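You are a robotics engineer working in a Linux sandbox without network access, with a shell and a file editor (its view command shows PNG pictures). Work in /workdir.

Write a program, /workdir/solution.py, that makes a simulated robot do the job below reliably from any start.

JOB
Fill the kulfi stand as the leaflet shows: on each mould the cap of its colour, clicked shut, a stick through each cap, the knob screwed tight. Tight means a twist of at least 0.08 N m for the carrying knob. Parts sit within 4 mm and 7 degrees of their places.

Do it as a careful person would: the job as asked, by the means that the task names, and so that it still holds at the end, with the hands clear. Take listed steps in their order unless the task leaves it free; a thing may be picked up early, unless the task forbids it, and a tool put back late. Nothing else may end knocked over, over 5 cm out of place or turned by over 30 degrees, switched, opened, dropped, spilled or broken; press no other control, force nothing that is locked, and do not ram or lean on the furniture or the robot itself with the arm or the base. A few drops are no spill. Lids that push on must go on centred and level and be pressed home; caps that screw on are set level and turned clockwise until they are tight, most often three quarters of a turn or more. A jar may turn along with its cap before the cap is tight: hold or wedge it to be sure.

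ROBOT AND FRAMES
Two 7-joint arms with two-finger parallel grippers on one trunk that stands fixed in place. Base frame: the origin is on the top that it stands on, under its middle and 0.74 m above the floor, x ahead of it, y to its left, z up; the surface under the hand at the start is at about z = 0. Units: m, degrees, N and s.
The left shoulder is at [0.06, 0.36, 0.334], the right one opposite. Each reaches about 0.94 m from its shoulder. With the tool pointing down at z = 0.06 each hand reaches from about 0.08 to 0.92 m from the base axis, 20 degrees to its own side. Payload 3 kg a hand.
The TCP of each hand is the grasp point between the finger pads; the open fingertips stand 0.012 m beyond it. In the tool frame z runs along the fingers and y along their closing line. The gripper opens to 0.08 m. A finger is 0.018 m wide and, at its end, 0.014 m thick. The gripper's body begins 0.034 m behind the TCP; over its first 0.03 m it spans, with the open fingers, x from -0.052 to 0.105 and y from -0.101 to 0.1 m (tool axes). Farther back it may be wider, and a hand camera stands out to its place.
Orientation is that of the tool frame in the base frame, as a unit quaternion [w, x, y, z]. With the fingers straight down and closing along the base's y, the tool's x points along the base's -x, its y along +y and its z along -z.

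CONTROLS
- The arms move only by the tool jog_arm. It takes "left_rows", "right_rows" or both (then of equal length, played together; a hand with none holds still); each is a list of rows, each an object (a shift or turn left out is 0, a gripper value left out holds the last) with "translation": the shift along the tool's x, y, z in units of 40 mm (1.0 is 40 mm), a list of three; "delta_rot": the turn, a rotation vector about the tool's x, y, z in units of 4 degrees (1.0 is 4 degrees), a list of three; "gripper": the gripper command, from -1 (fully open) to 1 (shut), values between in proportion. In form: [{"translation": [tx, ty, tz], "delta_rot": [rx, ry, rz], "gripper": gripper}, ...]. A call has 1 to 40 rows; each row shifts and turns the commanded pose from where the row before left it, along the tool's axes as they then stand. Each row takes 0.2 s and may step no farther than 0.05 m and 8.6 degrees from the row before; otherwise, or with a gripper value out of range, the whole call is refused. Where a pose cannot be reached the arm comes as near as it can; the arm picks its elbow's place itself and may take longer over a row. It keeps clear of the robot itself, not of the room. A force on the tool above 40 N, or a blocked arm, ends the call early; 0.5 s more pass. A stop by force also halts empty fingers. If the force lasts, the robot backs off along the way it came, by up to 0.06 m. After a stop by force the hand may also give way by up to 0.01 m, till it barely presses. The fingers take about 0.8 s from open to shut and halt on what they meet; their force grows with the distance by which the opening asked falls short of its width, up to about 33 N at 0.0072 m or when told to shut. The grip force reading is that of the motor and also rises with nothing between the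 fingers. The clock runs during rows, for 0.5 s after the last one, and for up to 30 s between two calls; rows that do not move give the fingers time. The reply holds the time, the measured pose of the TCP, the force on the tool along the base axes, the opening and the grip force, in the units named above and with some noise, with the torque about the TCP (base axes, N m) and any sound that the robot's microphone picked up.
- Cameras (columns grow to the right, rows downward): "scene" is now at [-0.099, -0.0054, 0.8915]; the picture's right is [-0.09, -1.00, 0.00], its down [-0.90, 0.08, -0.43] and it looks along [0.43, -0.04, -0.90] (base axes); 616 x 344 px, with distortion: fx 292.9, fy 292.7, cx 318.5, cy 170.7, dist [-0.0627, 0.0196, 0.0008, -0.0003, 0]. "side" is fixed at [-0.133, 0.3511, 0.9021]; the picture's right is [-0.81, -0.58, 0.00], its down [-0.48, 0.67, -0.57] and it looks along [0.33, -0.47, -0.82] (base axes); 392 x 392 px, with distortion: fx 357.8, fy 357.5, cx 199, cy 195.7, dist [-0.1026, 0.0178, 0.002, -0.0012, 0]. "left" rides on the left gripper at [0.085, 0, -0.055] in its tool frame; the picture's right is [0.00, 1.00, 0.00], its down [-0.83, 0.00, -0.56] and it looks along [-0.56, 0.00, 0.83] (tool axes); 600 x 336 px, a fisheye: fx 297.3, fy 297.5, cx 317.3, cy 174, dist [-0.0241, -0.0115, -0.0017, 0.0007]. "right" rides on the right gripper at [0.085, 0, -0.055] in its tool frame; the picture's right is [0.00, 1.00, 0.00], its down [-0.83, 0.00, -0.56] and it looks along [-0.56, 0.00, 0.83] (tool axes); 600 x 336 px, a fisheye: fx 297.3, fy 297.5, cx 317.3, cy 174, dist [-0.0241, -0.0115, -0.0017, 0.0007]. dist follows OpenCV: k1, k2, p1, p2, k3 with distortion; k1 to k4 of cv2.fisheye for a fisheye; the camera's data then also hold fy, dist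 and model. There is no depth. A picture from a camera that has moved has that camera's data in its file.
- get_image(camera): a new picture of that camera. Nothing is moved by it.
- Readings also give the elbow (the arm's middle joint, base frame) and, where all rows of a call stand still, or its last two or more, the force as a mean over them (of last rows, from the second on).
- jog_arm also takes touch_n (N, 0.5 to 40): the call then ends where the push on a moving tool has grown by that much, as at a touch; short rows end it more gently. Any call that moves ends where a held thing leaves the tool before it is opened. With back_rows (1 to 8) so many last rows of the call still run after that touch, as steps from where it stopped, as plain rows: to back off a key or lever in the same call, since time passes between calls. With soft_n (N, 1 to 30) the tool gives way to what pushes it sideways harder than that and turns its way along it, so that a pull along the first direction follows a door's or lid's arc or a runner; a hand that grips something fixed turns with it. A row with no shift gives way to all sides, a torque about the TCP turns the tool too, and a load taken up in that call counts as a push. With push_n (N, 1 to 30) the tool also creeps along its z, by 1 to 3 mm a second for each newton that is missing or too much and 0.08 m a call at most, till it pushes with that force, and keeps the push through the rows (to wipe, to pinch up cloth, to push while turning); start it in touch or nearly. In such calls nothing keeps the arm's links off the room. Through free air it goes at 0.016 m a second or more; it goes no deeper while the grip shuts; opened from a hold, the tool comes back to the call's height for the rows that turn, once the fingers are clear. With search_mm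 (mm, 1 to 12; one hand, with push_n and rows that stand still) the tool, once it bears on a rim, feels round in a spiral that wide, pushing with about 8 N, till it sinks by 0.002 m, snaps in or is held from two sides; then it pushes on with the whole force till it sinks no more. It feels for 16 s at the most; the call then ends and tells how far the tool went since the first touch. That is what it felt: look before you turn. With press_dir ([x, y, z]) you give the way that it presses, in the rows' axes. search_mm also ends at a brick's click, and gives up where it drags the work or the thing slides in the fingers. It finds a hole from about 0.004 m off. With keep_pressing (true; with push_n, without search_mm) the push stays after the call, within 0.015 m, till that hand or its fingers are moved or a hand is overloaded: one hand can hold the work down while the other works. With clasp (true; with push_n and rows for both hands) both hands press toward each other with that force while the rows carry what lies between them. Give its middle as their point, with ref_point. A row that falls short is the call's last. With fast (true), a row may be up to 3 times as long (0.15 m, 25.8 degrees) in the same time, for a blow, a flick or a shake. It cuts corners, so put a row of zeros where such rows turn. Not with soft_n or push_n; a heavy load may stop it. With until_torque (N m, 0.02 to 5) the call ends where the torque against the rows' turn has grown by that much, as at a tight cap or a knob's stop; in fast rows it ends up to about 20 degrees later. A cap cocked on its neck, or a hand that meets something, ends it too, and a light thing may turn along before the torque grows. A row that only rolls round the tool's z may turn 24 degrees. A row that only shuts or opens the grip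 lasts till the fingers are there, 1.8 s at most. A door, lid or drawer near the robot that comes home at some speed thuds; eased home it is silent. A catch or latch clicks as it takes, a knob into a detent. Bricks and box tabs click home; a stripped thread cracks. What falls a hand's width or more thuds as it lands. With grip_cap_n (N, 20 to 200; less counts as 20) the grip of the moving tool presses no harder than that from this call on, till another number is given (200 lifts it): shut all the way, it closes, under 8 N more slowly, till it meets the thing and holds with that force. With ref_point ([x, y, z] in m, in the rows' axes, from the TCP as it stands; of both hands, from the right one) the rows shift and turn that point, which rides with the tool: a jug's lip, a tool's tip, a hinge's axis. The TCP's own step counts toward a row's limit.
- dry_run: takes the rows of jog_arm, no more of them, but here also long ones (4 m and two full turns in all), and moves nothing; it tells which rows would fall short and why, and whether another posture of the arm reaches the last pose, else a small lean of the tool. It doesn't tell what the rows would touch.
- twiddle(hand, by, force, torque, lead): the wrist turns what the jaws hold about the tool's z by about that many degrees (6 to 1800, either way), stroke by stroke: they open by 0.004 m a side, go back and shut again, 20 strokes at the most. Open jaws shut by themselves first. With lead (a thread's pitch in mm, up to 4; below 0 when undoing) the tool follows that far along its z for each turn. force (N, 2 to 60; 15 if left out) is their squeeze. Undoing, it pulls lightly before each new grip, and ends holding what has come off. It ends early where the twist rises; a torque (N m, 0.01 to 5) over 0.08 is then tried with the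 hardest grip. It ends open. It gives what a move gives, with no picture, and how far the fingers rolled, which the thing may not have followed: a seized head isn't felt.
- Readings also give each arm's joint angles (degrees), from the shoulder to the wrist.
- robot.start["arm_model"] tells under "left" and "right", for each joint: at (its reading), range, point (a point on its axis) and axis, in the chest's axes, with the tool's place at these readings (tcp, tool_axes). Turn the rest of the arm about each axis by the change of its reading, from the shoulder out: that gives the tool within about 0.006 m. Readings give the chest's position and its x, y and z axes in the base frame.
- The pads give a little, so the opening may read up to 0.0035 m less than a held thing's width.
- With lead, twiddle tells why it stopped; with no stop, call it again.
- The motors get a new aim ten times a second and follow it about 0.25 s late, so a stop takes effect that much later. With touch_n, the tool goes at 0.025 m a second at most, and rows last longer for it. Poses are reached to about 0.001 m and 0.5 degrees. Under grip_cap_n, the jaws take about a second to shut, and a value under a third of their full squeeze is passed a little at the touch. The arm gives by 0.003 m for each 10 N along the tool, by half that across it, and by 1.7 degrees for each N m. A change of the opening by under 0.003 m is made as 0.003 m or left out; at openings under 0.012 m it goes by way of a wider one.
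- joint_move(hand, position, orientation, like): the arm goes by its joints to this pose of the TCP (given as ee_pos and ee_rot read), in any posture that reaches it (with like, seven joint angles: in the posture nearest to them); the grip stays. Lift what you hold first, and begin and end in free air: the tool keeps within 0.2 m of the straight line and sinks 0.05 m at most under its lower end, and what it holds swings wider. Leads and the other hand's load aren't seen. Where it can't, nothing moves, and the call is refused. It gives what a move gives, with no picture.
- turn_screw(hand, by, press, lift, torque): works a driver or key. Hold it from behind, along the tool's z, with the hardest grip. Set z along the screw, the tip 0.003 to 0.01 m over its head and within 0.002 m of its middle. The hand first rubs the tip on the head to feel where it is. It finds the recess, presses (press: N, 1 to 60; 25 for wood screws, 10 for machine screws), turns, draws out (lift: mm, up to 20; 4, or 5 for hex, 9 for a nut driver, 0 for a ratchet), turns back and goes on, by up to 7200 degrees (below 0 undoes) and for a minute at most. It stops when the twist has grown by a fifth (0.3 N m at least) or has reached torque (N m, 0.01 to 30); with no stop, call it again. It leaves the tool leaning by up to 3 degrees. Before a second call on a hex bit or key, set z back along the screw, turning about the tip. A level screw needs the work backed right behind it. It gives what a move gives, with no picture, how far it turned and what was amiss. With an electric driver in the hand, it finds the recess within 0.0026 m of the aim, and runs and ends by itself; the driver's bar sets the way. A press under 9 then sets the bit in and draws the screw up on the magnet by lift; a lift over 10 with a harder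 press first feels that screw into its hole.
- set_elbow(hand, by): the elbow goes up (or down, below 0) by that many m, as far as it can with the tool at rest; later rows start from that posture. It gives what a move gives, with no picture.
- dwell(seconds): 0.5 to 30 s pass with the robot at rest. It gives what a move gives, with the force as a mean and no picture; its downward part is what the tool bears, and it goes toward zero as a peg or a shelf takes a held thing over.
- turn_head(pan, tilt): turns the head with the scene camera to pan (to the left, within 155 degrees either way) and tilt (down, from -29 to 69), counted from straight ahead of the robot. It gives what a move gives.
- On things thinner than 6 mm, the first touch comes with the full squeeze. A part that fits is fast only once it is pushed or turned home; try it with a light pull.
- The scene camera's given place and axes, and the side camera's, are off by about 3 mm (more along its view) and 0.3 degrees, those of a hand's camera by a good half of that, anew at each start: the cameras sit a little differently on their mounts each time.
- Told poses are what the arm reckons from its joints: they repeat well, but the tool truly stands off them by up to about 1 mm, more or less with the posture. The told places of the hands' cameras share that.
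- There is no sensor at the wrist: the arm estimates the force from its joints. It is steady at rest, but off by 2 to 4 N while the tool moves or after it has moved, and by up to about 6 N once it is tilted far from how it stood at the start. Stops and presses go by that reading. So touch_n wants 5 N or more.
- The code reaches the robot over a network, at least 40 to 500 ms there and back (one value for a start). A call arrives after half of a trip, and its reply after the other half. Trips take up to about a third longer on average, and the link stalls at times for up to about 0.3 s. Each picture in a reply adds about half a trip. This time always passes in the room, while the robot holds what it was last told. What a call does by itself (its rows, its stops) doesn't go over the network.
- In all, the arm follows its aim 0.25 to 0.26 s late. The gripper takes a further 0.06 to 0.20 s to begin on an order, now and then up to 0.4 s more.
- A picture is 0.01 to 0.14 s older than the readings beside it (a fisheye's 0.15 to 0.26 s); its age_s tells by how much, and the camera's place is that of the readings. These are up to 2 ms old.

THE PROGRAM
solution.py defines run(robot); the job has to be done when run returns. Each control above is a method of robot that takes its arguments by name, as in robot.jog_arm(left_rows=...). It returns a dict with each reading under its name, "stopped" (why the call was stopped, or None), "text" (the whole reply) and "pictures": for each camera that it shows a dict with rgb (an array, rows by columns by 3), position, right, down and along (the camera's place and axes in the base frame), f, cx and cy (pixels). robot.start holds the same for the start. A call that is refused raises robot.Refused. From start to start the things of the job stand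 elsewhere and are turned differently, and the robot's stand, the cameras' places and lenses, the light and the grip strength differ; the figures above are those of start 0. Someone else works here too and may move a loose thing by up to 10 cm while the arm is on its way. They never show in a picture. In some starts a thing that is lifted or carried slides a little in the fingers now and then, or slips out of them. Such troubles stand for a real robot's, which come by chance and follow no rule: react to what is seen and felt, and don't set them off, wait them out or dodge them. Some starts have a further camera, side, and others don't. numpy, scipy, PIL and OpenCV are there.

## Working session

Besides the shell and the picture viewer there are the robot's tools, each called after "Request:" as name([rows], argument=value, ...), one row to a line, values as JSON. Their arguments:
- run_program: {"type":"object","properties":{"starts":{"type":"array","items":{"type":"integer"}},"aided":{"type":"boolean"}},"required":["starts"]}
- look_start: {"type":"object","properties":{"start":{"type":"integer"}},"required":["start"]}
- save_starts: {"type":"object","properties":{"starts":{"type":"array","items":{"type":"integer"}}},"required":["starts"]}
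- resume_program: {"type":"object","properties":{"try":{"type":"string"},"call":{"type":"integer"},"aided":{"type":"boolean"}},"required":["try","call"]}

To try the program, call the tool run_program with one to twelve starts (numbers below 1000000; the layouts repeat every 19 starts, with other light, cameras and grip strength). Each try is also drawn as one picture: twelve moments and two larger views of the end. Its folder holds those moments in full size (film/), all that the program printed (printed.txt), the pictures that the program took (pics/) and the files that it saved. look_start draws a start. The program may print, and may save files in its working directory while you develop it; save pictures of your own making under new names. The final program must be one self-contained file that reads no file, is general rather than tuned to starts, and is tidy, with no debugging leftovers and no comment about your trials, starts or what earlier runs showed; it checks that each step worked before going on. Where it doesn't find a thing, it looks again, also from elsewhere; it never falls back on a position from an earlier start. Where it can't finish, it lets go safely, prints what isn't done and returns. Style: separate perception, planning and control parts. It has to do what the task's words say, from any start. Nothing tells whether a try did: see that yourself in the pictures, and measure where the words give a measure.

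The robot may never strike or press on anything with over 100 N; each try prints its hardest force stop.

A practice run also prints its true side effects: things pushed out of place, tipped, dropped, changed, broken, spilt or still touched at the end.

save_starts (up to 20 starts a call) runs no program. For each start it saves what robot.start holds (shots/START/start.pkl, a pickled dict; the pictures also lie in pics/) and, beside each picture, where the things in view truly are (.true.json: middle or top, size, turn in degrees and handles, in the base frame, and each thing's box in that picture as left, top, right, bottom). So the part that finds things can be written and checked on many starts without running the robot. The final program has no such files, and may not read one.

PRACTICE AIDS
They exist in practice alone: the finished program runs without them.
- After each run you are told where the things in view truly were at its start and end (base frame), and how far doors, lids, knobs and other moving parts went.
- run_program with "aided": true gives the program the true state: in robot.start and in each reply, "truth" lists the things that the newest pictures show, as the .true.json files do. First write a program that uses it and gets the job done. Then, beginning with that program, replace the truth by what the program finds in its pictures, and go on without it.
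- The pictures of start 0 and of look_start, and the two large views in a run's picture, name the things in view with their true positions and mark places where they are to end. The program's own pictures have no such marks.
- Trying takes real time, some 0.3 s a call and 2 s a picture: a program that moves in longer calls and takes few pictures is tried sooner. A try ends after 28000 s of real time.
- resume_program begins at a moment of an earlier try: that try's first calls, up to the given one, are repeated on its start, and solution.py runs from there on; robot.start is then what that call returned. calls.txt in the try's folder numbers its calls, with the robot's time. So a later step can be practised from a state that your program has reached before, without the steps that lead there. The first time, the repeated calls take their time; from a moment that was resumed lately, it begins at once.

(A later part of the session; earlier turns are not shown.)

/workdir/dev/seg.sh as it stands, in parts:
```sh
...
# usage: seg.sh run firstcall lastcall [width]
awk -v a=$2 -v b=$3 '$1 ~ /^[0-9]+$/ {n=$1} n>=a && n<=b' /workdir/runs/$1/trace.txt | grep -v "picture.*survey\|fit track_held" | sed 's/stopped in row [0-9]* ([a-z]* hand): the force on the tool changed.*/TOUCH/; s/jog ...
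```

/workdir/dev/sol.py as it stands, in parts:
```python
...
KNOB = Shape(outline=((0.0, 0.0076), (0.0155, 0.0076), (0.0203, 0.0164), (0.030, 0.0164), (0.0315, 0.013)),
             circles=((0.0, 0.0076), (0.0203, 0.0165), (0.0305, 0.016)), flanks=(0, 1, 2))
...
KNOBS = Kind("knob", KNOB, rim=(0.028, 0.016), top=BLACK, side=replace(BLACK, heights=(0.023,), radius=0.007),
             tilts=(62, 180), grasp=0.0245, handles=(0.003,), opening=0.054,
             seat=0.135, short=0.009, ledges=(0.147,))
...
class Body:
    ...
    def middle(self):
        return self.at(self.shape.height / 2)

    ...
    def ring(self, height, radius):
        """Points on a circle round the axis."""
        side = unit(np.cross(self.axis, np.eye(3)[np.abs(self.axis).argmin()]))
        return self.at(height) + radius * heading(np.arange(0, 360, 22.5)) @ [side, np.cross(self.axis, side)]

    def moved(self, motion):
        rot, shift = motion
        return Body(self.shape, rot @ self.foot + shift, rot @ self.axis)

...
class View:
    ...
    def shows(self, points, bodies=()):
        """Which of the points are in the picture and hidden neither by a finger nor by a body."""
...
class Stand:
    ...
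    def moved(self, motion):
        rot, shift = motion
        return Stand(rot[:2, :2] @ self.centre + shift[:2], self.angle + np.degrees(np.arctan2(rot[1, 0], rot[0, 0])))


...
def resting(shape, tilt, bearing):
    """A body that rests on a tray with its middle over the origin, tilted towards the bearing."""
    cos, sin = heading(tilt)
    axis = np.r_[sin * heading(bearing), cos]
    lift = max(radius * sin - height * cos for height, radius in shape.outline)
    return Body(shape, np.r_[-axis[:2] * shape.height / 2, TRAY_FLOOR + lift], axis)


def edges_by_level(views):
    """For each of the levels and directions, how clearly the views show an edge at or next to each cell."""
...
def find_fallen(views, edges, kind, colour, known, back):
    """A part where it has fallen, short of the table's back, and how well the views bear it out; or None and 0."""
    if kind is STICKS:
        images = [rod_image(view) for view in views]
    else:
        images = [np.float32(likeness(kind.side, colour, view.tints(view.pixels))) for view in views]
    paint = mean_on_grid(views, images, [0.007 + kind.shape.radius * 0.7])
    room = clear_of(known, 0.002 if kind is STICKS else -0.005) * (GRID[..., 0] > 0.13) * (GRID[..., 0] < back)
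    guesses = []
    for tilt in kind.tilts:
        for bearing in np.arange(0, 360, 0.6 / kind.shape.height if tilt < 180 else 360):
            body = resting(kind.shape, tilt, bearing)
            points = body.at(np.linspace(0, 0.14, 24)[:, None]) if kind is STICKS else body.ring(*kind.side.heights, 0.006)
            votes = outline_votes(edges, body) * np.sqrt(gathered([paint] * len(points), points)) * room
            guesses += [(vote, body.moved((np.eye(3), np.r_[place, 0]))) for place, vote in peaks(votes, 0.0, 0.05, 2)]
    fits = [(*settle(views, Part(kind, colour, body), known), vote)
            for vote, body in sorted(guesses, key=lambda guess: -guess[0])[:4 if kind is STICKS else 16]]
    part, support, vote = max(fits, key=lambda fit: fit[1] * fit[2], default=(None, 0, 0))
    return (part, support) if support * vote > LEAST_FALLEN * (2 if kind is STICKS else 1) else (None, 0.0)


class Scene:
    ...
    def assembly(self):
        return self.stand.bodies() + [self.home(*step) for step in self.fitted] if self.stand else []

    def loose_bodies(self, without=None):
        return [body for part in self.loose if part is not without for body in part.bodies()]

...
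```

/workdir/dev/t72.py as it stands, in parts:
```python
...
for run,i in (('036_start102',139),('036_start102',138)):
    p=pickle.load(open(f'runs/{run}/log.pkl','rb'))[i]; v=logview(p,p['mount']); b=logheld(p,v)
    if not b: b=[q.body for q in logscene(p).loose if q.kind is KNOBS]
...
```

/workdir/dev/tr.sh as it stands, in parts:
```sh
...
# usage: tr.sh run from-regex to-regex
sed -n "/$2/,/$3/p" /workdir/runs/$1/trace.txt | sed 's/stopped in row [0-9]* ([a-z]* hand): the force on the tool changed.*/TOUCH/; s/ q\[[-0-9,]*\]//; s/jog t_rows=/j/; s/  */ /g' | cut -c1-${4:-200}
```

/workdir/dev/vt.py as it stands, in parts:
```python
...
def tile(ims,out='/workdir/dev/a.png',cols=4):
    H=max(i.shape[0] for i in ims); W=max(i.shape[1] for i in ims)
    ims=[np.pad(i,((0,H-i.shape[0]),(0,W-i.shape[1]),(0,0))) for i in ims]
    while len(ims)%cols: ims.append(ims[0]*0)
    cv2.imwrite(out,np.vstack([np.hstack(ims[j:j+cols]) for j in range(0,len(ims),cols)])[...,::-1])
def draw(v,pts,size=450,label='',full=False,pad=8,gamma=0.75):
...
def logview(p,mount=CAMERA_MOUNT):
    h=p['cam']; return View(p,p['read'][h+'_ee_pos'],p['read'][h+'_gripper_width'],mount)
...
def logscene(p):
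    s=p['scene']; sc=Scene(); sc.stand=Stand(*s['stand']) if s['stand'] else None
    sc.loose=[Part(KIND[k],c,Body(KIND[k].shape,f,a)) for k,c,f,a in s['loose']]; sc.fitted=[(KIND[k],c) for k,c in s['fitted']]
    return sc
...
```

Request:
run_program(starts=[100,101,102,103,105,106,108,109], aided=true)

```text
start 100: the program ran to its end; ended at 1143 s after 623 calls; force stops 0; side effects: none; picture: runs/037_start100/film.png
truly, at the start (base frame, m): kulfi stand middle [0.423, 0.021, 0.074], turned 101.0 degrees; mango mould middle [0.299, 0.209, 0.048], turned -87.0 degrees; bamboo stick middle [0.437, -0.196, 0.074], turned -90.0 degrees; pista mould middle [0.432, 0.375, 0.048], turned -87.0 degrees; bamboo stick middle [0.436, -0.246, 0.074], turned -90.0 degrees; rose mould middle [0.371, 0.282, 0.048], turned -87.0 degrees; bamboo stick middle [0.436, -0.296, 0.074], turned -90.0 degrees; malai mould middle [0.476, 0.178, 0.048], turned -129.0 degrees; bamboo stick middle [0.436, -0.346, 0.074], turned -90.0 degrees; jamun mould middle [0.258, 0.427, 0.048], turned -124.0 degrees; bamboo stick middle [0.436, -0.396, 0.074], turned -90.0 degrees; yellow mould cap middle [0.336, -0.276, 0.016], turned -90.0 degrees; green mould cap middle [0.246, -0.281, 0.016], turned -90.0 degrees; pink mould cap middle [0.342, -0.191, 0.016], turned -90.0 degrees; white mould cap middle [0.252, -0.196, 0.016], turned -90.0 degrees; purple mould cap middle [0.251, -0.366, 0.016], turned -90.0 degrees
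truly, at the end (base frame, m): kulfi stand middle [0.422, 0.019, 0.074], turned 101.0 degrees; mango mould middle [0.364, 0.046, 0.056], turned -98.0 degrees; bamboo stick middle [0.364, 0.047, 0.086], turned -70.0 degrees; pista mould middle [0.379, -0.027, 0.056], turned -85.0 degrees; bamboo stick middle [0.484, 0.032, 0.086], turned -33.0 degrees; rose mould middle [0.454, -0.037, 0.056], turned -64.0 degrees; bamboo stick middle [0.43, 0.083, 0.086], turned -67.0 degrees; malai mould middle [0.485, 0.032, 0.056], turned -133.0 degrees; bamboo stick middle [0.454, -0.036, 0.086], turned -91.0 degrees; jamun mould middle [0.431, 0.083, 0.056], turned 9.0 degrees; bamboo stick middle [0.379, -0.028, 0.086], turned -90.0 degrees; yellow mould cap middle [0.364, 0.046, 0.102], turned -70.0 degrees; green mould cap middle [0.379, -0.027, 0.102], turned 117.0 degrees; pink mould cap middle [0.454, -0.037, 0.102], turned -92.0 degrees; white mould cap middle [0.485, 0.032, 0.102], turned -135.0 degrees; purple mould cap middle [0.431, 0.083, 0.102], turned 9.0 degrees
green mould: the left hand was stopped: stopped in row 4 (left hand): the held thing left the tool; the commanded pose is now the measured one; looking again

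start 101: the program ran to its end; ended at 1406 s after 698 calls; force stops 0; side effects: none; picture: runs/037_start101/film.png
truly, at the start (base frame, m): kulfi stand middle [0.387, 0.016, 0.074], turned 117.0 degrees; mango mould middle [0.303, 0.215, 0.048], turned -90.0 degrees; bamboo stick middle [0.417, -0.196, 0.074], turned -79.0 degrees; pista mould middle [0.443, 0.375, 0.048], turned -90.0 degrees; bamboo stick middle [0.426, -0.245, 0.074], turned -79.0 degrees; rose mould middle [0.378, 0.285, 0.048], turned -90.0 degrees; bamboo stick middle [0.435, -0.294, 0.074], turned -79.0 degrees; malai mould middle [0.403, 0.185, 0.048], turned 91.0 degrees; bamboo stick middle [0.444, -0.343, 0.074], turned -79.0 degrees; jamun mould middle [0.243, 0.376, 0.048], turned -34.0 degrees; bamboo stick middle [0.453, -0.393, 0.074], turned -79.0 degrees; yellow mould cap middle [0.333, -0.293, 0.016], turned -79.0 degrees; green mould cap middle [0.245, -0.315, 0.016], turned -79.0 degrees; pink mould cap middle [0.322, -0.209, 0.016], turned -79.0 degrees; white mould cap middle [0.235, -0.23, 0.016], turned -79.0 degrees; purple mould cap middle [0.266, -0.397, 0.016], turned -79.0 degrees
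truly, at the end (base frame, m): kulfi stand middle [0.387, 0.016, 0.074], turned 117.0 degrees; mango mould middle [0.323, 0.026, 0.056], turned -99.0 degrees; bamboo stick middle [0.323, 0.026, 0.086], turned -77.0 degrees; pista mould middle [0.358, -0.041, 0.056], turned -100.0 degrees; bamboo stick middle [0.359, -0.041, 0.086], turned 6.0 degrees; rose mould middle [0.433, -0.029, 0.056], turned -90.0 degrees; bamboo stick middle [0.376, 0.08, 0.086], turned -81.0 degrees; malai mould middle [0.445, 0.045, 0.056], turned 83.0 degrees; bamboo stick middle [0.445, 0.046, 0.086], turned -12.0 degrees; jamun mould middle [0.377, 0.08, 0.056], turned 66.0 degrees; bamboo stick middle [0.433, -0.029, 0.086], turned -84.0 degrees; yellow mould cap middle [0.323, 0.026, 0.102], turned -103.0 degrees; green mould cap middle [0.358, -0.041, 0.102], turned -155.0 degrees; pink mould cap middle [0.433, -0.029, 0.102], turned -70.0 degrees; white mould cap middle [0.445, 0.045, 0.102], turned -113.0 degrees; purple mould cap middle [0.377, 0.08, 0.102], turned -32.0 degrees
black knob: the black knob is not where it was; looking again
yellow stick: the bamboo stick is not where it was; looking again

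start 102: the program ran to its end; ended at 1510 s after 754 calls; force stops 0; side effects: none; picture: runs/037_start102/film.png
truly, at the start (base frame, m): kulfi stand middle [0.341, 0.105, 0.074], turned -25.0 degrees; mango mould middle [0.28, 0.324, 0.048], turned -92.0 degrees; bamboo stick middle [0.436, -0.098, 0.074], turned -91.0 degrees; pista mould middle [0.427, 0.478, 0.048], turned -92.0 degrees; bamboo stick middle [0.435, -0.148, 0.074], turned -91.0 degrees; rose mould middle [0.358, 0.391, 0.048], turned -92.0 degrees; bamboo stick middle [0.434, -0.198, 0.074], turned -91.0 degrees; malai mould middle [0.469, 0.291, 0.048], turned -45.0 degrees; bamboo stick middle [0.432, -0.248, 0.074], turned -91.0 degrees; jamun mould middle [0.324, 0.457, 0.048], turned 138.0 degrees; bamboo stick middle [0.431, -0.298, 0.074], turned -91.0 degrees; yellow mould cap middle [0.334, -0.176, 0.016], turned -91.0 degrees; green mould cap middle [0.244, -0.178, 0.016], turned -91.0 degrees; pink mould cap middle [0.341, -0.091, 0.016], turned -91.0 degrees; white mould cap middle [0.251, -0.093, 0.016], turned -91.0 degrees; purple mould cap middle [0.247, -0.263, 0.016], turned -91.0 degrees
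truly, at the end (base frame, m): kulfi stand middle [0.341, 0.105, 0.074], turned -25.0 degrees; mango mould middle [0.277, 0.113, 0.056], turned -135.0 degrees; bamboo stick middle [0.277, 0.113, 0.086], turned -52.0 degrees; pista mould middle [0.314, 0.047, 0.056], turned -100.0 degrees; bamboo stick middle [0.398, 0.136, 0.086], turned -107.0 degrees; rose mould middle [0.387, 0.062, 0.056], turned -117.0 degrees; bamboo stick middle [0.329, 0.169, 0.086], turned -94.0 degrees; malai mould middle [0.397, 0.136, 0.056], turned -51.0 degrees; bamboo stick middle [0.388, 0.062, 0.086], turned -87.0 degrees; jamun mould middle [0.329, 0.168, 0.056], turned -31.0 degrees; bamboo stick middle [0.315, 0.046, 0.086], turned 8.0 degrees; yellow mould cap middle [0.277, 0.113, 0.102], turned -142.0 degrees; green mould cap middle [0.314, 0.047, 0.102], turned 131.0 degrees; pink mould cap middle [0.387, 0.062, 0.102], turned -67.0 degrees; white mould cap middle [0.397, 0.136, 0.102], turned -92.0 degrees; purple mould cap middle [0.329, 0.168, 0.102], turned -4.0 degrees
white cap: the white cap is not where it was; looking again
black knob: the knob is hemmed in; looking again

start 103: the program ran to its end; ended at 1228 s after 644 calls; force stops 1, the hardest at 66 N; side effects: none; picture: runs/037_start103/film.png
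truly, at the start (base frame, m): kulfi stand middle [0.405, -0.061, 0.074], turned -94.0 degrees; mango mould middle [0.303, 0.165, 0.048], turned -90.0 degrees; bamboo stick middle [0.443, -0.25, 0.074], turned -86.0 degrees; pista mould middle [0.443, 0.325, 0.048], turned -90.0 degrees; bamboo stick middle [0.446, -0.3, 0.074], turned -86.0 degrees; rose mould middle [0.378, 0.235, 0.048], turned -90.0 degrees; bamboo stick middle [0.45, -0.349, 0.074], turned -86.0 degrees; malai mould middle [0.46, 0.137, 0.048], turned 14.0 degrees; bamboo stick middle [0.453, -0.399, 0.074], turned -86.0 degrees; jamun mould middle [0.179, 0.206, 0.044], turned -78.0 degrees; bamboo stick middle [0.457, -0.449, 0.074], turned -86.0 degrees; yellow mould cap middle [0.349, -0.336, 0.016], turned -86.0 degrees; green mould cap middle [0.259, -0.348, 0.016], turned -86.0 degrees; pink mould cap middle [0.348, -0.251, 0.016], turned -86.0 degrees; white mould cap middle [0.258, -0.263, 0.016], turned -86.0 degrees; purple mould cap middle [0.27, -0.432, 0.016], turned -86.0 degrees
truly, at the end (base frame, m): kulfi stand middle [0.405, -0.061, 0.074], turned -94.0 degrees; mango mould middle [0.341, -0.057, 0.056], turned -94.0 degrees; bamboo stick middle [0.39, 0.001, 0.086], turned -85.0 degrees; pista mould middle [0.381, -0.12, 0.056], turned -82.0 degrees; bamboo stick middle [0.454, -0.103, 0.086], turned -86.0 degrees; rose mould middle [0.454, -0.102, 0.056], turned -86.0 degrees; bamboo stick middle [0.46, -0.028, 0.086], turned -52.0 degrees; malai mould middle [0.46, -0.027, 0.056], turned 13.0 degrees; bamboo stick middle [0.34, -0.057, 0.086], turned -44.0 degrees; jamun mould middle [0.391, 0.001, 0.056], turned 40.0 degrees; bamboo stick middle [0.381, -0.119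, 0.086], turned -70.0 degrees; yellow mould cap middle [0.341, -0.057, 0.102], turned -46.0 degrees; green mould cap middle [0.381, -0.12, 0.102], turned -150.0 degrees; pink mould cap middle [0.454, -0.102, 0.102], turned -66.0 degrees; white mould cap middle [0.46, -0.027, 0.102], turned -4.0 degrees; purple mould cap middle [0.391, 0.001, 0.102], turned -42.0 degrees

start 105: the program ran to its end; ended at 1240 s after 634 calls; force stops 0; side effects: none; picture: runs/037_start105/film.png
truly, at the start (base frame, m): kulfi stand middle [0.34, 0.108, 0.074], turned -16.0 degrees; mango mould middle [0.253, 0.315, 0.048], turned -90.0 degrees; bamboo stick middle [0.405, -0.086, 0.074], turned -89.0 degrees; pista mould middle [0.393, 0.475, 0.048], turned -90.0 degrees; bamboo stick middle [0.406, -0.136, 0.074], turned -89.0 degrees; rose mould middle [0.328, 0.385, 0.048], turned -90.0 degrees; bamboo stick middle [0.407, -0.186, 0.074], turned -89.0 degrees; malai mould middle [0.451, 0.319, 0.048], turned -77.0 degrees; bamboo stick middle [0.408, -0.236, 0.074], turned -89.0 degrees; jamun mould middle [0.271, 0.413, 0.048], turned 95.0 degrees; bamboo stick middle [0.409, -0.286, 0.074], turned -89.0 degrees; yellow mould cap middle [0.306, -0.168, 0.016], turned -89.0 degrees; green mould cap middle [0.217, -0.175, 0.016], turned -89.0 degrees; pink mould cap middle [0.31, -0.083, 0.016], turned -89.0 degrees; white mould cap middle [0.22, -0.09, 0.016], turned -89.0 degrees; purple mould cap middle [0.223, -0.259, 0.016], turned -89.0 degrees
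truly, at the end (base frame, m): kulfi stand middle [0.339, 0.107, 0.074], turned -16.0 degrees; mango mould middle [0.276, 0.105, 0.056], turned 71.0 degrees; bamboo stick middle [0.276, 0.106, 0.086], turned -40.0 degrees; pista mould middle [0.322, 0.046, 0.056], turned -90.0 degrees; bamboo stick middle [0.391, 0.147, 0.086], turned -97.0 degrees; rose mould middle [0.393, 0.071, 0.056], turned -94.0 degrees; bamboo stick middle [0.317, 0.167, 0.086], turned -85.0 degrees; malai mould middle [0.39, 0.147, 0.056], turned -89.0 degrees; bamboo stick middle [0.393, 0.071, 0.086], turned -77.0 degrees; jamun mould middle [0.317, 0.168, 0.056], turned -111.0 degrees; bamboo stick middle [0.322, 0.046, 0.086], turned -89.0 degrees; yellow mould cap middle [0.276, 0.105, 0.102], turned 38.0 degrees; green mould cap middle [0.322, 0.046, 0.102], turned 130.0 degrees; pink mould cap middle [0.393, 0.071, 0.102], turned -62.0 degrees; white mould cap middle [0.39, 0.147, 0.102], turned -111.0 degrees; purple mould cap middle [0.317, 0.168, 0.102], turned -18.0 degrees
black knob: there is no way to take the black knob; looking again

start 106: the program ran to its end; ended at 1320 s after 662 calls; force stops 0; side effects: none; picture: runs/037_start106/film.png
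truly, at the start (base frame, m): kulfi stand middle [0.392, 0.026, 0.074], turned 103.0 degrees; mango mould middle [0.303, 0.215, 0.048], turned -90.0 degrees; bamboo stick middle [0.427, -0.18, 0.074], turned -87.0 degrees; pista mould middle [0.443, 0.375, 0.048], turned -90.0 degrees; bamboo stick middle [0.429, -0.23, 0.074], turned -87.0 degrees; rose mould middle [0.378, 0.285, 0.048], turned -90.0 degrees; bamboo stick middle [0.432, -0.28, 0.074], turned -87.0 degrees; malai mould middle [0.447, 0.222, 0.048], turned 71.0 degrees; bamboo stick middle [0.435, -0.33, 0.074], turned -87.0 degrees; jamun mould middle [0.246, 0.353, 0.048], turned -174.0 degrees; bamboo stick middle [0.438, -0.38, 0.074], turned -87.0 degrees; yellow mould cap middle [0.331, -0.266, 0.016], turned -87.0 degrees; green mould cap middle [0.242, -0.276, 0.016], turned -87.0 degrees; pink mould cap middle [0.332, -0.18, 0.016], turned -87.0 degrees; white mould cap middle [0.242, -0.19, 0.016], turned -87.0 degrees; purple mould cap middle [0.251, -0.36, 0.016], turned -87.0 degrees
truly, at the end (base frame, m): kulfi stand middle [0.393, 0.026, 0.074], turned 102.0 degrees; mango mould middle [0.334, 0.052, 0.056], turned -98.0 degrees; bamboo stick middle [0.334, 0.052, 0.086], turned -64.0 degrees; pista mould middle [0.35, -0.022, 0.056], turned -86.0 degrees; bamboo stick middle [0.456, 0.041, 0.086], turned -28.0 degrees; rose mould middle [0.426, -0.029, 0.056], turned -90.0 degrees; bamboo stick middle [0.399, 0.089, 0.086], turned -65.0 degrees; malai mould middle [0.456, 0.04, 0.056], turned 68.0 degrees; bamboo stick middle [0.426, -0.03, 0.086], turned -85.0 degrees; jamun mould middle [0.399, 0.089, 0.056], turned -84.0 degrees; bamboo stick middle [0.35, -0.022, 0.086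], turned -96.0 degrees; yellow mould cap middle [0.334, 0.052, 0.102], turned -140.0 degrees; green mould cap middle [0.35, -0.022, 0.102], turned 171.0 degrees; pink mould cap middle [0.426, -0.029, 0.102], turned -7.0 degrees; white mould cap middle [0.456, 0.04, 0.102], turned -123.0 degrees; purple mould cap middle [0.399, 0.089, 0.102], turned 12.0 degrees

start 108: the program ran to its end; ended at 1509 s after 736 calls; force stops 0; side effects: none; picture: runs/037_start108/film.png
truly, at the start (base frame, m): kulfi stand middle [0.405, 0.063, 0.074], turned 72.0 degrees; mango mould middle [0.293, 0.273, 0.048], turned -87.0 degrees; bamboo stick middle [0.46, -0.137, 0.074], turned -89.0 degrees; pista mould middle [0.425, 0.44, 0.048], turned -87.0 degrees; bamboo stick middle [0.461, -0.187, 0.074], turned -89.0 degrees; rose mould middle [0.364, 0.347, 0.048], turned -87.0 degrees; bamboo stick middle [0.463, -0.237, 0.074], turned -89.0 degrees; malai mould middle [0.413, 0.265, 0.048], turned -131.0 degrees; bamboo stick middle [0.464, -0.287, 0.074], turned -89.0 degrees; jamun mould middle [0.321, 0.409, 0.048], turned 135.0 degrees; bamboo stick middle [0.465, -0.337, 0.074], turned -89.0 degrees; yellow mould cap middle [0.362, -0.22, 0.016], turned -89.0 degrees; green mould cap middle [0.272, -0.227, 0.016], turned -89.0 degrees; pink mould cap middle [0.365, -0.135, 0.016], turned -89.0 degrees; white mould cap middle [0.275, -0.142, 0.016], turned -89.0 degrees; purple mould cap middle [0.279, -0.312, 0.016], turned -89.0 degrees
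truly, at the end (base frame, m): kulfi stand middle [0.405, 0.063, 0.074], turned 72.0 degrees; mango mould middle [0.344, 0.042, 0.056], turned 78.0 degrees; bamboo stick middle [0.343, 0.042, 0.086], turned -25.0 degrees; pista mould middle [0.405, -0.002, 0.056], turned 149.0 degrees; bamboo stick middle [0.466, 0.042, 0.086], turned -60.0 degrees; rose mould middle [0.466, 0.043, 0.056], turned -88.0 degrees; bamboo stick middle [0.367, 0.115, 0.086], turned -87.0 degrees; malai mould middle [0.442, 0.114, 0.056], turned -117.0 degrees; bamboo stick middle [0.442, 0.115, 0.086], turned 11.0 degrees; jamun mould middle [0.367, 0.115, 0.056], turned -26.0 degrees; bamboo stick middle [0.404, -0.002, 0.086], turned -88.0 degrees; yellow mould cap middle [0.344, 0.042, 0.102], turned -101.0 degrees; green mould cap middle [0.405, -0.002, 0.102], turned -144.0 degrees; pink mould cap middle [0.466, 0.043, 0.102], turned -46.0 degrees; white mould cap middle [0.442, 0.114, 0.102], turned -89.0 degrees; purple mould cap middle [0.367, 0.115, 0.102], turned 7.0 degrees
black knob: the knob is not to be seen; looking again
black knob: there is no way to take the black knob; looking again
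black knob: there is no way to take the black knob; looking again
black knob: there is no way to take the black knob; looking again
black knob: there is no way to take the black knob; looking again
black knob: there is no way to take the black knob; looking again
Not done: black knob (there is no way to take the black knob)

start 109: the program ran to its end; ended at 1301 s after 765 calls; force stops 0; side effects: none; picture: runs/037_start109/film.png
truly, at the start (base frame, m): kulfi stand middle [0.334, -0.091, 0.074], turned -5.0 degrees; mango mould middle [0.292, 0.123, 0.048], turned -88.0 degrees; bamboo stick middle [0.416, -0.276, 0.074], turned -85.0 degrees; pista mould middle [0.425, 0.288, 0.048], turned -88.0 degrees; bamboo stick middle [0.421, -0.326, 0.074], turned -85.0 degrees; rose mould middle [0.364, 0.196, 0.048], turned -88.0 degrees; bamboo stick middle [0.425, -0.376, 0.074], turned -85.0 degrees; malai mould middle [0.439, 0.085, 0.048], turned -115.0 degrees; bamboo stick middle [0.43, -0.426, 0.074], turned -85.0 degrees; jamun mould middle [0.231, 0.268, 0.048], turned 18.0 degrees; bamboo stick middle [0.435, -0.475, 0.074], turned -85.0 degrees; yellow mould cap middle [0.324, -0.365, 0.016], turned -85.0 degrees; green mould cap middle [0.235, -0.379, 0.016], turned -85.0 degrees; pink mould cap middle [0.321, -0.28, 0.016], turned -85.0 degrees; white mould cap middle [0.232, -0.294, 0.016], turned -85.0 degrees; purple mould cap middle [0.248, -0.463, 0.016], turned -85.0 degrees
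truly, at the end (base frame, m): kulfi stand middle [0.334, -0.091, 0.074], turned -5.0 degrees; mango mould middle [0.272, -0.105, 0.056], turned -89.0 degrees; bamboo stick middle [0.272, -0.106, 0.086], turned -32.0 degrees; pista mould middle [0.329, -0.155, 0.056], turned -97.0 degrees; bamboo stick middle [0.393, -0.117, 0.086], turned -68.0 degrees; rose mould middle [0.392, -0.117, 0.056], turned -97.0 degrees; bamboo stick middle [0.377, -0.042, 0.086], turned -34.0 degrees; malai mould middle [0.377, -0.043, 0.056], turned -113.0 degrees; bamboo stick middle [0.329, -0.156, 0.086], turned -80.0 degrees; jamun mould middle [0.302, -0.036, 0.056], turned 179.0 degrees; bamboo stick middle [0.301, -0.036, 0.086], turned -81.0 degrees; yellow mould cap middle [0.272, -0.105, 0.102], turned -31.0 degrees; green mould cap middle [0.329, -0.155, 0.102], turned -150.0 degrees; pink mould cap middle [0.392, -0.117, 0.102], turned -48.0 degrees; white mould cap middle [0.377, -0.043, 0.102], turned -95.0 degrees; purple mould cap middle [0.302, -0.036, 0.102], turned -103.0 degrees
yellow cap: the yellow cap is not where it was; looking again
black knob: the knob is not to be seen; looking again
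black knob: the knob is not to be seen; looking again
black knob: there is no way to take the black knob; looking again
black knob: the knob is not to be seen; looking again
black knob: the knob is not to be seen; looking again
black knob: the knob is not to be seen; looking again
Not done: black knob (the knob is not to be seen)
```

```bash
cd /workdir; f(){ sed -n "$2,$3p" runs/037_start$1/trace.txt | grep -v "picture.*survey\|fit track_held\|fit locate\|track_stand" | sed 's/jog t_rows=/j/; s/  */ /g; s/stops so far[^]]*//' | cut -c1-${4:-230}; }; n=$(grep -n "force on the tool" runs/037_start103/trace.txt | grep -v "changed" | head -1 | cut -d: -f1); echo $n; grep -n "66" runs/037_start103/calls.txt | grep -i "stop" | head -3; f 103 $((n-14)) $((n+8)) 330; for s in 101 102 105 108 109; do echo "=== $s"; grep "DROP" runs/037_start$s/trace.txt; grep "survey:" runs/037_start$s/trace.txt | sed 's/.*\(black-knob\[[^]]*\][TB0-9-]*\).*/\1/; s/^ *survey.*/none/' | tr '\n' ' '; echo; done
```

```text
38
 survey: Stand(centre=array([ 0.404, -0.062]), angle=np.float64(176.0)) white-cap[ 0.258 -0.262] pink-cap[ 0.346 -0.252] yellow-cap[ 0.348 -0.338] green-cap[ 0.258 -0.348] purple-cap[ 0.268 -0.432] pink-mould[0.376 0.236] white-mould[0.46 0.136] yellow-mould[0.302 0.166] green-mould[0.442 0.324] purple-mould[0.18 0.206] bamboo-s
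== drop-black-knob
30 t47.7 r joi [ 0.3869 -0.4521 0.3099] [-30. 13.9] F[ 0.8 1. -0.8] w0.08 q[4,-29,-20,147,-5,74,20] 1.5 
31 t49.1 r j4 [ 0.3542 -0.4421 0.2196] [-29.9 14. ] F[ 0.7 0.5 -0.1] w0.08 q[3,-27,-21,160,-7,59,19] 
32 t50.3 r j1 [ 0.3543 -0.442 0.2197] [-29.9 14. ] F[0.7 0.6 0. ] w0.0541 q[3,-27,-21,160,-7,59,19] 
33 t51.1 r j1 [ 0.3543 -0.442 0.2197] [-29.9 14. ] F[0.8 0.7 0. ] w0.0541 q[3,-27,-21,160,-7,59,19] 
 picture 8 drop-black-knob sight<grasp
 fit track_part n1 r10 support 0.65 foot [ 0.3559 -0.4411 0.004 ] moved [-0.9 1.9 0. ] turn [0. 0. 0.]
36 t58.9 r j5 ouch_n=7.0 [ 0.3553 -0.4416 0.0697] [-29.8 14. ] F[0.9 0.8 0.6] w0.0541 q[8,3,-23,163,10,28,5] 
 picture 9 drop-black-knob sight<grasp
 fit track_part n1 r10 support 0.54 foot [ 0.3548 -0.4408 0.004 ] moved [-0.3 -1.1 0. ] turn [0. 0. 0.]
39 t62.4 r j2 ouch_n=7.0 [ 0.3547 -0.4403 0.03 ] [-29.9 14. ] F[-0.5 0.6 -0.8] w0.0541 q[8,13,-19,161,25,22,-5] 
40 t64.1 r j1 [ 0.3546 -0.4403 0.03 ] [-29.9 13.9] F[-0.4 0.6 -0.6] w0.032 q[8,13,-19,161,24,21,-5] 
41 t65.1 r j2 [ 0.3543 -0.4402 0.0751] [-29.9 14. ] F[-1.3 -0.5 -1.3] w0.032 q[11,2,-26,164,9,29,6] 
42 t66.8 r j6 ouch_n=7.0 [ 0.3552 -0.4407 0.0551] [-22.2 35.4] F[ 0. 1.2 -1.4] w0.032 q[9,17,-24,148,13,53,-5] [']
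!! the right hand was stopped: stopped in row 6 (right hand): the force on the tool passed its limit at 66 N (the readings are from after the stop); the commanded pose is now the measured one
DROP drop-black-knob from [ 0.355 -0.441 0.055 -22.205 35.391]
43 t67.8 r j1 [ 0.3554 -0.4407 0.0552] [-22.2 35.4] F[ 0.3 1.1 -1.2] w0.0541 q[9,17,-24,148,13,53,-5] [']
44 t70.2 r j9 [ 0.3542 -0.4416 0.301 ] [-22.2 35.3] F[ 1.9 1.6 -2.1] w0.0541 q[8,-19,-24,140,-2,92,10] [']
== drop-yellow-cap
45 t73.6 r joi [ 0.2087 -0.7931 0.3859] [-18.3 -8. ] F[ 0. 0.8 -0.3] w0.0541 q[0,-24,-70,118,1,85,-46] 0.8 [']
46 t76.2 l joi [0.2802 0.4081 0.3876] [ 2.7 13.2] F[0.2 3.6 0.9] w0.08 q[15,-58,-30,151,-4,96,2] 0.7 [']
47 t78.9 l joi [0.4742 0.183 0.4349] [-13.1 5.8] F[-0.3 2.4 0.5] w0.08 q[37,-17,-13,120,-1,82,12] 2.2 [']
=== 101
DROP drop-black-knob from [  0.35   -0.394   0.062 -29.185  -1.335]
DROP drop-yellow-cap from [  0.332  -0.295   0.066 -25.661  32.021]
black-knob[ 0.352 -0.398] black-knob[ 0.352 -0.398] black-knob[ 0.276 -0.446]T170B-0 none 
=== 102
DROP drop-black-knob from [  0.332  -0.281   0.048 -32.413  23.861]
black-knob[ 0.332 -0.284] black-knob[ 0.327 -0.267]T64B-5 black-knob[ 0.327 -0.268]T66B-4 black-knob[ 0.313 -0.189]T64B39 
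=== 105
DROP drop-black-knob from [  0.319  -0.126   0.208 -29.907  -0.111]
black-knob[ 0.306 -0.274] black-knob[ 0.313 -0.125]T42B-85 black-knob[ 0.306 -0.163]T65B-131 
=== 108
DROP drop-yellow-mould from [ 0.294  0.271  0.129 45.041 31.956]
DROP drop-black-knob from [  0.373  -0.233   0.209 -29.796  -0.059]
black-knob[ 0.364 -0.326] none black-knob[ 0.174 -0.322]T60B37 black-knob[ 0.174 -0.322]T60B37 black-knob[ 0.173 -0.322]T60B36 black-knob[ 0.174 -0.322]T60B37 black-knob[ 0.174 -0.322]T59B36 black-knob[ 0.173 -0.322]T61B37 
=== 109
DROP drop-black-knob from [  0.331  -0.393   0.211 -30.162  14.08 ]
black-knob[ 0.332 -0.472] black-knob[ 0.382 -0.471]T65B54 none none black-knob[ 0.382 -0.471]T64B54 none none none none 
```

```bash
cd /workdir && g(){ awk -v t="$2" '/^== /{on=($2==t)} on' runs/037_start$1/trace.txt | grep "$3" | sed 's/stopped in row [0-9]* ([a-z]* hand): the force on the tool changed.*/TOUCH/; s/jog t_rows=/j/; s/  */ /g; s/stops so far[^]]*//; s/ q\[[^]]*\]//; s/ F\[[^]]*\]//' | cut -c1-${4:-150}; }; g 102 black-knob "track_part\|held \|TOUCH\|changed\|!!\|thud" | grep -v "fit track_held\|picture" | head -50; echo; g 101 yellow-stick "track_part\|!!\|picture.*sight\|truth" | head; echo;  g 105 black-knob "track_part\|held \|TOUCH\|changed\|!!\|thud" | grep -v "fit track_held\|picture" | head -12
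```

```text
 fit track_part n1 r20 support 0.60 foot [ 0.3291 -0.2676 0.0104] moved [1.7 0.7 0. ] turn [ 0.2 -2.3 -0.5]
 fit track_part n1 r10 support 0.45 foot [ 0.3287 -0.2667 0.0104] moved [-0.5 0.8 0. ] turn [-0.1 1.9 0.2]
 held SLID knob by [-0.4 -0.1 0.7] turn 3.9 foot in tool [22.1 1.4 10.2]
447 t802.1 l j8 ouch_n=7.0 [ 0.3315 -0.1125 0.0211] [-36. -1.2] w0.0323 ["TOUCH
 fit track_part n1 r20 support 0.47 foot [ 0.3151 -0.1 0.0095] moved [ 1.3 -0.9 -0.9] turn [ 0.7 -4.5 -1.5]
 fit track_part n1 r10 support 0.44 foot [ 0.3145 -0.0989 0.0098] moved [-1.2 0.5 0.3] turn [ 0. 3.5 -0.1]
 held knob by [ 0.2 0.2 -0.2] turn 2.7 foot in tool [24.8 -0.3 5.2]
468 t854.1 l j8 ouch_n=7.0 [ 0.3323 -0.2009 0.0222] [-35.8 -15.1] w0.0323 ["TOUCH
 fit track_part n1 r20 support 0.69 foot [ 0.3155 -0.1885 0.0097] moved [ 1.8 0.5 -1.1] turn [ 0.4 -3.8 -1. ]
 fit track_part n1 r10 support 0.64 foot [ 0.3157 -0.1886 0.0107] moved [0.2 0.1 1. ] turn [ 0.2 1.1 -0.4]
 held knob by [ 0.4 -0.1 0.1] turn 2.8 foot in tool [-23.7 -1. 7.7]
490 t913.8 l j7 ouch_n=7.0 [ 0.3316 -0.1118 0.0232] [144.1 9.6] w0.0323 ["TOUCH
 fit track_part n1 r20 support 0.57 foot [ 0.3099 -0.0978 0.009 ] moved [-3.6 -2.5 -2.6] turn [-0.6 -3.4 1.4]
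 fit track_part n1 r10 support 0.43 foot [ 0.3096 -0.0971 0.0108] moved [-0.6 0.4 1.8] turn [-0.3 1. 0.6]
 held knob by [-1.3 -0.1 1.2] turn 2.6 foot in tool [21.2 -0.3 11.5]
515 t979.7 r j8 ouch_n=7.0 [ 0.3316 -0.1755 0.0221] [36.2 -0. ] w0.0323 ["TOUCH
!! the knob is hemmed in
 fit track_part n1 r20 support 0.69 foot [ 0.3158 -0.1867 0.0113] moved [ 3.4 -0.1 0.7] turn [-0.1 -1.5 0.1]
 fit track_part n1 r10 support 0.54 foot [ 0.318 -0.1859 0.0082] moved [ 2.2 -0.7 -3.1] turn [-0.6 -6.1 1.3]
 held SLID knob by [1.5 0.4 0.1] turn 7.7 foot in tool [-17.2 -0.1 17.9]
570 t1076.3 l j8 ouch_n=7.0 [ 0.3121 -0.0995 0.0344] [-144.4 50. ] w0.0321 ["TOUCH
 fit track_part n1 r10 support 0.56 foot [ 0.3135 -0.095 0.004 ] moved [-3. -0.5 0. ] turn [0. 0. 0.]
 fit track_part n1 r10 support 0.55 foot [ 0.3146 -0.0937 0.004 ] moved [-1.3 1.1 0. ] turn [0. 0. 0.]
 held knob by [-0.3 -0. 0.5] turn 1.5 foot in tool [-7.3 -0.3 25.5]
 held knob by [-0. 0. 0.] turn 0.0 foot in tool [-7.4 -0.1 25.5]
594 t1112.9 l j8 ouch_n=7.0 [0.342 0.1061 0.1674] [-107.8 15.5] w0.0321 ["TOUCH
603 t1291.0 l j8 ouch_n=7.0 [0.3426 0.1056 0.1798] [-110.2 0. ] w0.0114 ["TOUCH

 picture 86 yellow-stick sight<grasp
 fit track_part n2 r10 support 0.25 foot [ 0.4335 -0.2002 0.004 ] moved [2.2 3.5 0. ] turn [0. 0. 0.]
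!! the bamboo stick is not where it was
 picture 114 yellow-stick sight<grasp
 fit track_part n2 r10 support 0.47 foot [ 0.4287 -0.1981 0.004 ] moved [ 0.1 -1.3 0. ] turn [0. 0. 0.]
 picture 115 yellow-stick sight<grasp
 fit track_part n2 r10 support 0.49 foot [ 0.429 -0.1979 0.004 ] moved [-0.2 0.3 0. ] turn [0. 0. 0.]

!! there is no way to take the black knob
 fit track_part n1 r20 support 0.63 foot [ 0.3059 -0.1611 0.0098] moved [-2.1 -1.3 0.1] turn [-0.1 -3.5 0.2]
 fit track_part n1 r10 support 0.50 foot [ 0.3063 -0.1617 0.012 ] moved [0.2 0.7 2.2] turn [ 0.1 -0.1 -0.2]
 held knob by [ 0. 0.1 -0.4] turn 0.9 foot in tool [ 7.4 -0. 24.4]
450 t808.8 l j7 ouch_n=7.0 [ 0.2838 -0.0909 0.0305] [108.1 -22.6] w0.0325 ["TOUCH
 fit track_part n1 r10 support 0.64 foot [ 0.2814 -0.0855 0.004 ] moved [-2.5 -2.6 0. ] turn [0. 0. 0.]
 fit track_part n1 r10 support 0.48 foot [ 0.2813 -0.0848 0.004 ] moved [-0.7 -0.1 0. ] turn [0. 0. 0.]
 held knob by [-0.4 0. 0.6] turn 1.6 foot in tool [-1.4 0.1 24.6]
 held knob by [ 0. -0.1 0. ] turn 0.0 foot in tool [-1.6 -0. 24.6]
476 t851.7 l j8 ouch_n=7.0 [0.338 0.1096 0.1652] [-72. 2.1] w0.0322 ["TOUCH
485 t1026.7 l j8 ouch_n=7.0 [0.3383 0.1086 0.179 ] [-72.3 -0.2] w0.0123 ["TOUCH
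```

```bash
cd /workdir && grep -n "survey:" runs/037_start101/trace.txt | while read l; do echo "$l" | cut -d: -f1 | tr '\n' ' '; echo "$l" | grep -o "bamboo-stick\[[^]]*\][TB0-9-]*" | sed 's/bamboo-stick//' | tr '\n' ' '; echo; done;  g(){ awk -v t="$2" '/^== /{on=($2==t)} on' runs/037_start$1/trace.txt | grep "$3" | sed 's/stopped in row [0-9]* ([a-z]* hand): the force on the tool changed.*/TOUCH/; s/jog t_rows=/j/; s/  */ /g; s/stops so far[^]]*//; s/ q\[[^]]*\]//' | cut -c1-${4:-150}; }; g 101 yellow-cap "" | grep -v "fit \|picture\| joi " | head -40; python3 - <<'E'
import pickle
L=pickle.load(open('/workdir/runs/037_start101/log.pkl','rb')); last=None
for i,p in enumerate(L):
    t=[x['centre'][:2] for x in p['read'].get('truth',[]) if 'stick' in x['name'] and -0.22<x['centre'][1]<-0.17]
    if t and t!=last: print(i,p['tag'],t); last=t
E
```

```text
24 [ 0.416 -0.196] [ 0.444 -0.344] [ 0.452 -0.392] [ 0.434 -0.294] [ 0.426 -0.246] 
91 [ 0.452 -0.346] [ 0.46  -0.396] [ 0.43  -0.198] [ 0.444 -0.296] 
609 [ 0.43  -0.198] [ 0.452 -0.346] [ 0.46  -0.396] [ 0.444 -0.298] [ 0.438 -0.248] 
733 [ 0.438 -0.248] [ 0.46  -0.396] [ 0.452 -0.346] [ 0.444 -0.296] [ 0.43  -0.198] 
== yellow-cap
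246 t448.7 r j3 [0.3752 0.0827 0.3101] [-81. -14.2] F[-0.7 0.4 0.1] w0.064 
252 t465.7 l j4 [ 0.3142 -0.2856 0.2199] [19.8 -0.1] F[-1.6 0.4 0. ] w0.0644 
253 t467.1 l j1 [ 0.3141 -0.2856 0.2198] [19.8 -0.1] F[-1.4 0.3 0.3] w0.0683 
254 t468.0 l j1 [ 0.3141 -0.2856 0.2198] [19.8 -0.1] F[-1.4 0.2 0.4] w0.0683 
257 t476.6 l j6 ouch_n=7.0 [ 0.3151 -0.287 0.0585] [19.8 -0.1] F[ 0.3 -1.1 0. ] w0.0683 
260 t480.5 l j2 ouch_n=7.0 [ 0.3159 -0.286 0.0185] [19.8 -0.1] F[ 0.2 0.9 -1.9] w0.0683 
261 t482.3 l j1 [ 0.3159 -0.286 0.0186] [19.8 -0.1] F[ 0.3 0.9 -1.9] w0.0495 
262 t484.2 l j6 [ 0.3163 -0.2859 0.1998] [19.8 -0.1] F[-0.4 0. -1.9] w0.0495 
263 t487.2 l j11 [0.3243 0.0257 0.1998] [-8.9 -0.3] F[ 1.2 -1.6 -1.3] w0.0495 
 truth: yellow mould cap [0.315, -0.286, 0.016] -> [0.324, 0.026, 0.196] tilt 0 yaw -103.0
 held cap by [-1. -0. 1.4] turn 0.0 foot in tool [-0.5 -0. 16. ]
266 t493.0 l j3 ouch_n=7.0 [0.3234 0.0256 0.13 ] [-8.9 0.3] F[-1. -0.2 -0.1] w0.0495 
 truth: yellow mould cap [0.324, 0.026, 0.196] -> [0.323, 0.026, 0.127] tilt 0 yaw -103.0
 held cap by [-0.4 0. 0.3] turn 0.0 foot in tool [-1. -0. 16.3]
269 t496.3 l j1 [0.3236 0.0255 0.1301] [-8.7 0.8] F[-1.1 0.1 -0.2] w0.0495 
270 t497.2 l j1 ouch_n=7.0 [0.3235 0.0258 0.1239] [-8.7 0.8] F[-0.8 -0.4 -0.4] w0.0495 
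271 t499.5 l j8 ouch_n=7.0 [0.3239 0.0261 0.109 ] [-8.7 0.8] F[ 0.4 -0.5 0.7] w0.0495 
272 t501.1 l j5 ouch_n=7.0 [0.3245 0.026 0.1059] [-8.8 0.7] F[-0.1 -0.1 1.8] w0.0495 ["TOUCH
273 t502.2 l j1 [0.3245 0.0261 0.1059] [-8.8 0.7] F[-0.2 -0.1 0.4] w0.0677 
274 t503.1 l j1 [0.325 0.0256 0.1245] [-8.8 -0.2] F[-0.1 0.4 -2.3] w0.0677 
275 t504.4 l j1 [0.325 0.0256 0.1243] [-8.8 -0.1] F[ 0. 0.4 -2.1] w0.0228 
276 t506.3 l j9 ouch_n=7.0 [0.3255 0.0253 0.1168] [-8.8 -0.1] F[ 1. -0.4 2. ] w0.0228 ["TOUCH
277 t509.4 l j12 push_n=30 [0.3263 0.0242 0.1156] [-8.7 -0.3] F[-3.4 4.7 31.7] w0.0231 ['heard: snap']
278 t510.9 l j4 [0.3257 0.0265 0.2076] [-8.8 -0.1] F[-1.1 -1.3 -2.3] w0.0228 
279 t511.8 l j1 [0.3262 0.0237 0.2197] [-8.8 -0.4] F[-0.8 0.2 -2.6] w0.0228 
 truth: yellow mould cap [0.323, 0.026, 0.127] -> [0.323, 0.026, 0.102] tilt 0 yaw -103.0
0  get_ready<do [[0.417, -0.196]]
12 fallen survey<do [[0.431, -0.199]]
```

```bash
cd /workdir && export OMP_NUM_THREADS=1 OPENBLAS_NUM_THREADS=1; cat > dev/t75.py <<'E'
from vt import *
import inspect
src_=inspect.getsource(sol.find_fallen).replace("    return (part, support) if","    print('   ',[(q.body.foot[:2].round(3).tolist(),round(q.body.tilt),round(float(s),2),round(float(v),2)) for q,s,v in sorted(fits,key=lambda f:-f[1]*f[2])[:2]],'%.3f'%(support*vote))\n    return (part, support) if")
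exec(src_,sol.__dict__)
run=sys.argv[1]; L=pickle.load(open(f'runs/{run}/log.pkl','rb')); ims=[]
i=0; n=0
while i<len(L):
    if 'survey' in L[i]['tag'] and i>6:
        ps=L[i:i+6]; views=[logview(p,p['mount']) for p in ps]; sc=logscene(L[min(i+6,len(L)-1)]); sc.loose=[q for q in sc.loose if q.kind is not KNOBS]
        print(i); known=sc.assembly()+sc.loose_bodies()
        sol.find_fallen(views,edges_by_level(views),KNOBS,'black',known,0.55); n+=1
        if n==3:
            b=resting(KNOB,64,54); b=b.moved((np.eye(3),np.r_[np.array([0.382,-0.471])-b.foot[:2],0]))
            ims=[draw(v,[b.ring(0.025,0.0164)],size=300,pad=25) for v in views if v.shows(b.middle[None])[0]]
        i+=6
        if n>=4: break
    else: i+=1
tile(ims)
E
python3 dev/t75.py 037_start109
```

```text
7
    [([0.531, 0.075], 59, 0.27, 0.28), ([0.322, -0.191], 65, 0.21, 0.3)] 0.076
13
    [([0.522, 0.08], 54, 0.39, 0.32), ([0.524, 0.086], 55, 0.38, 0.33)] 0.124
44
    [([0.38, -0.474], 65, 0.32, 0.34), ([0.377, -0.467], 64, 0.3, 0.33)] 0.111
82
    [([0.38, -0.472], 69, 0.34, 0.41), ([0.386, -0.474], 69, 0.31, 0.35)] 0.139
```

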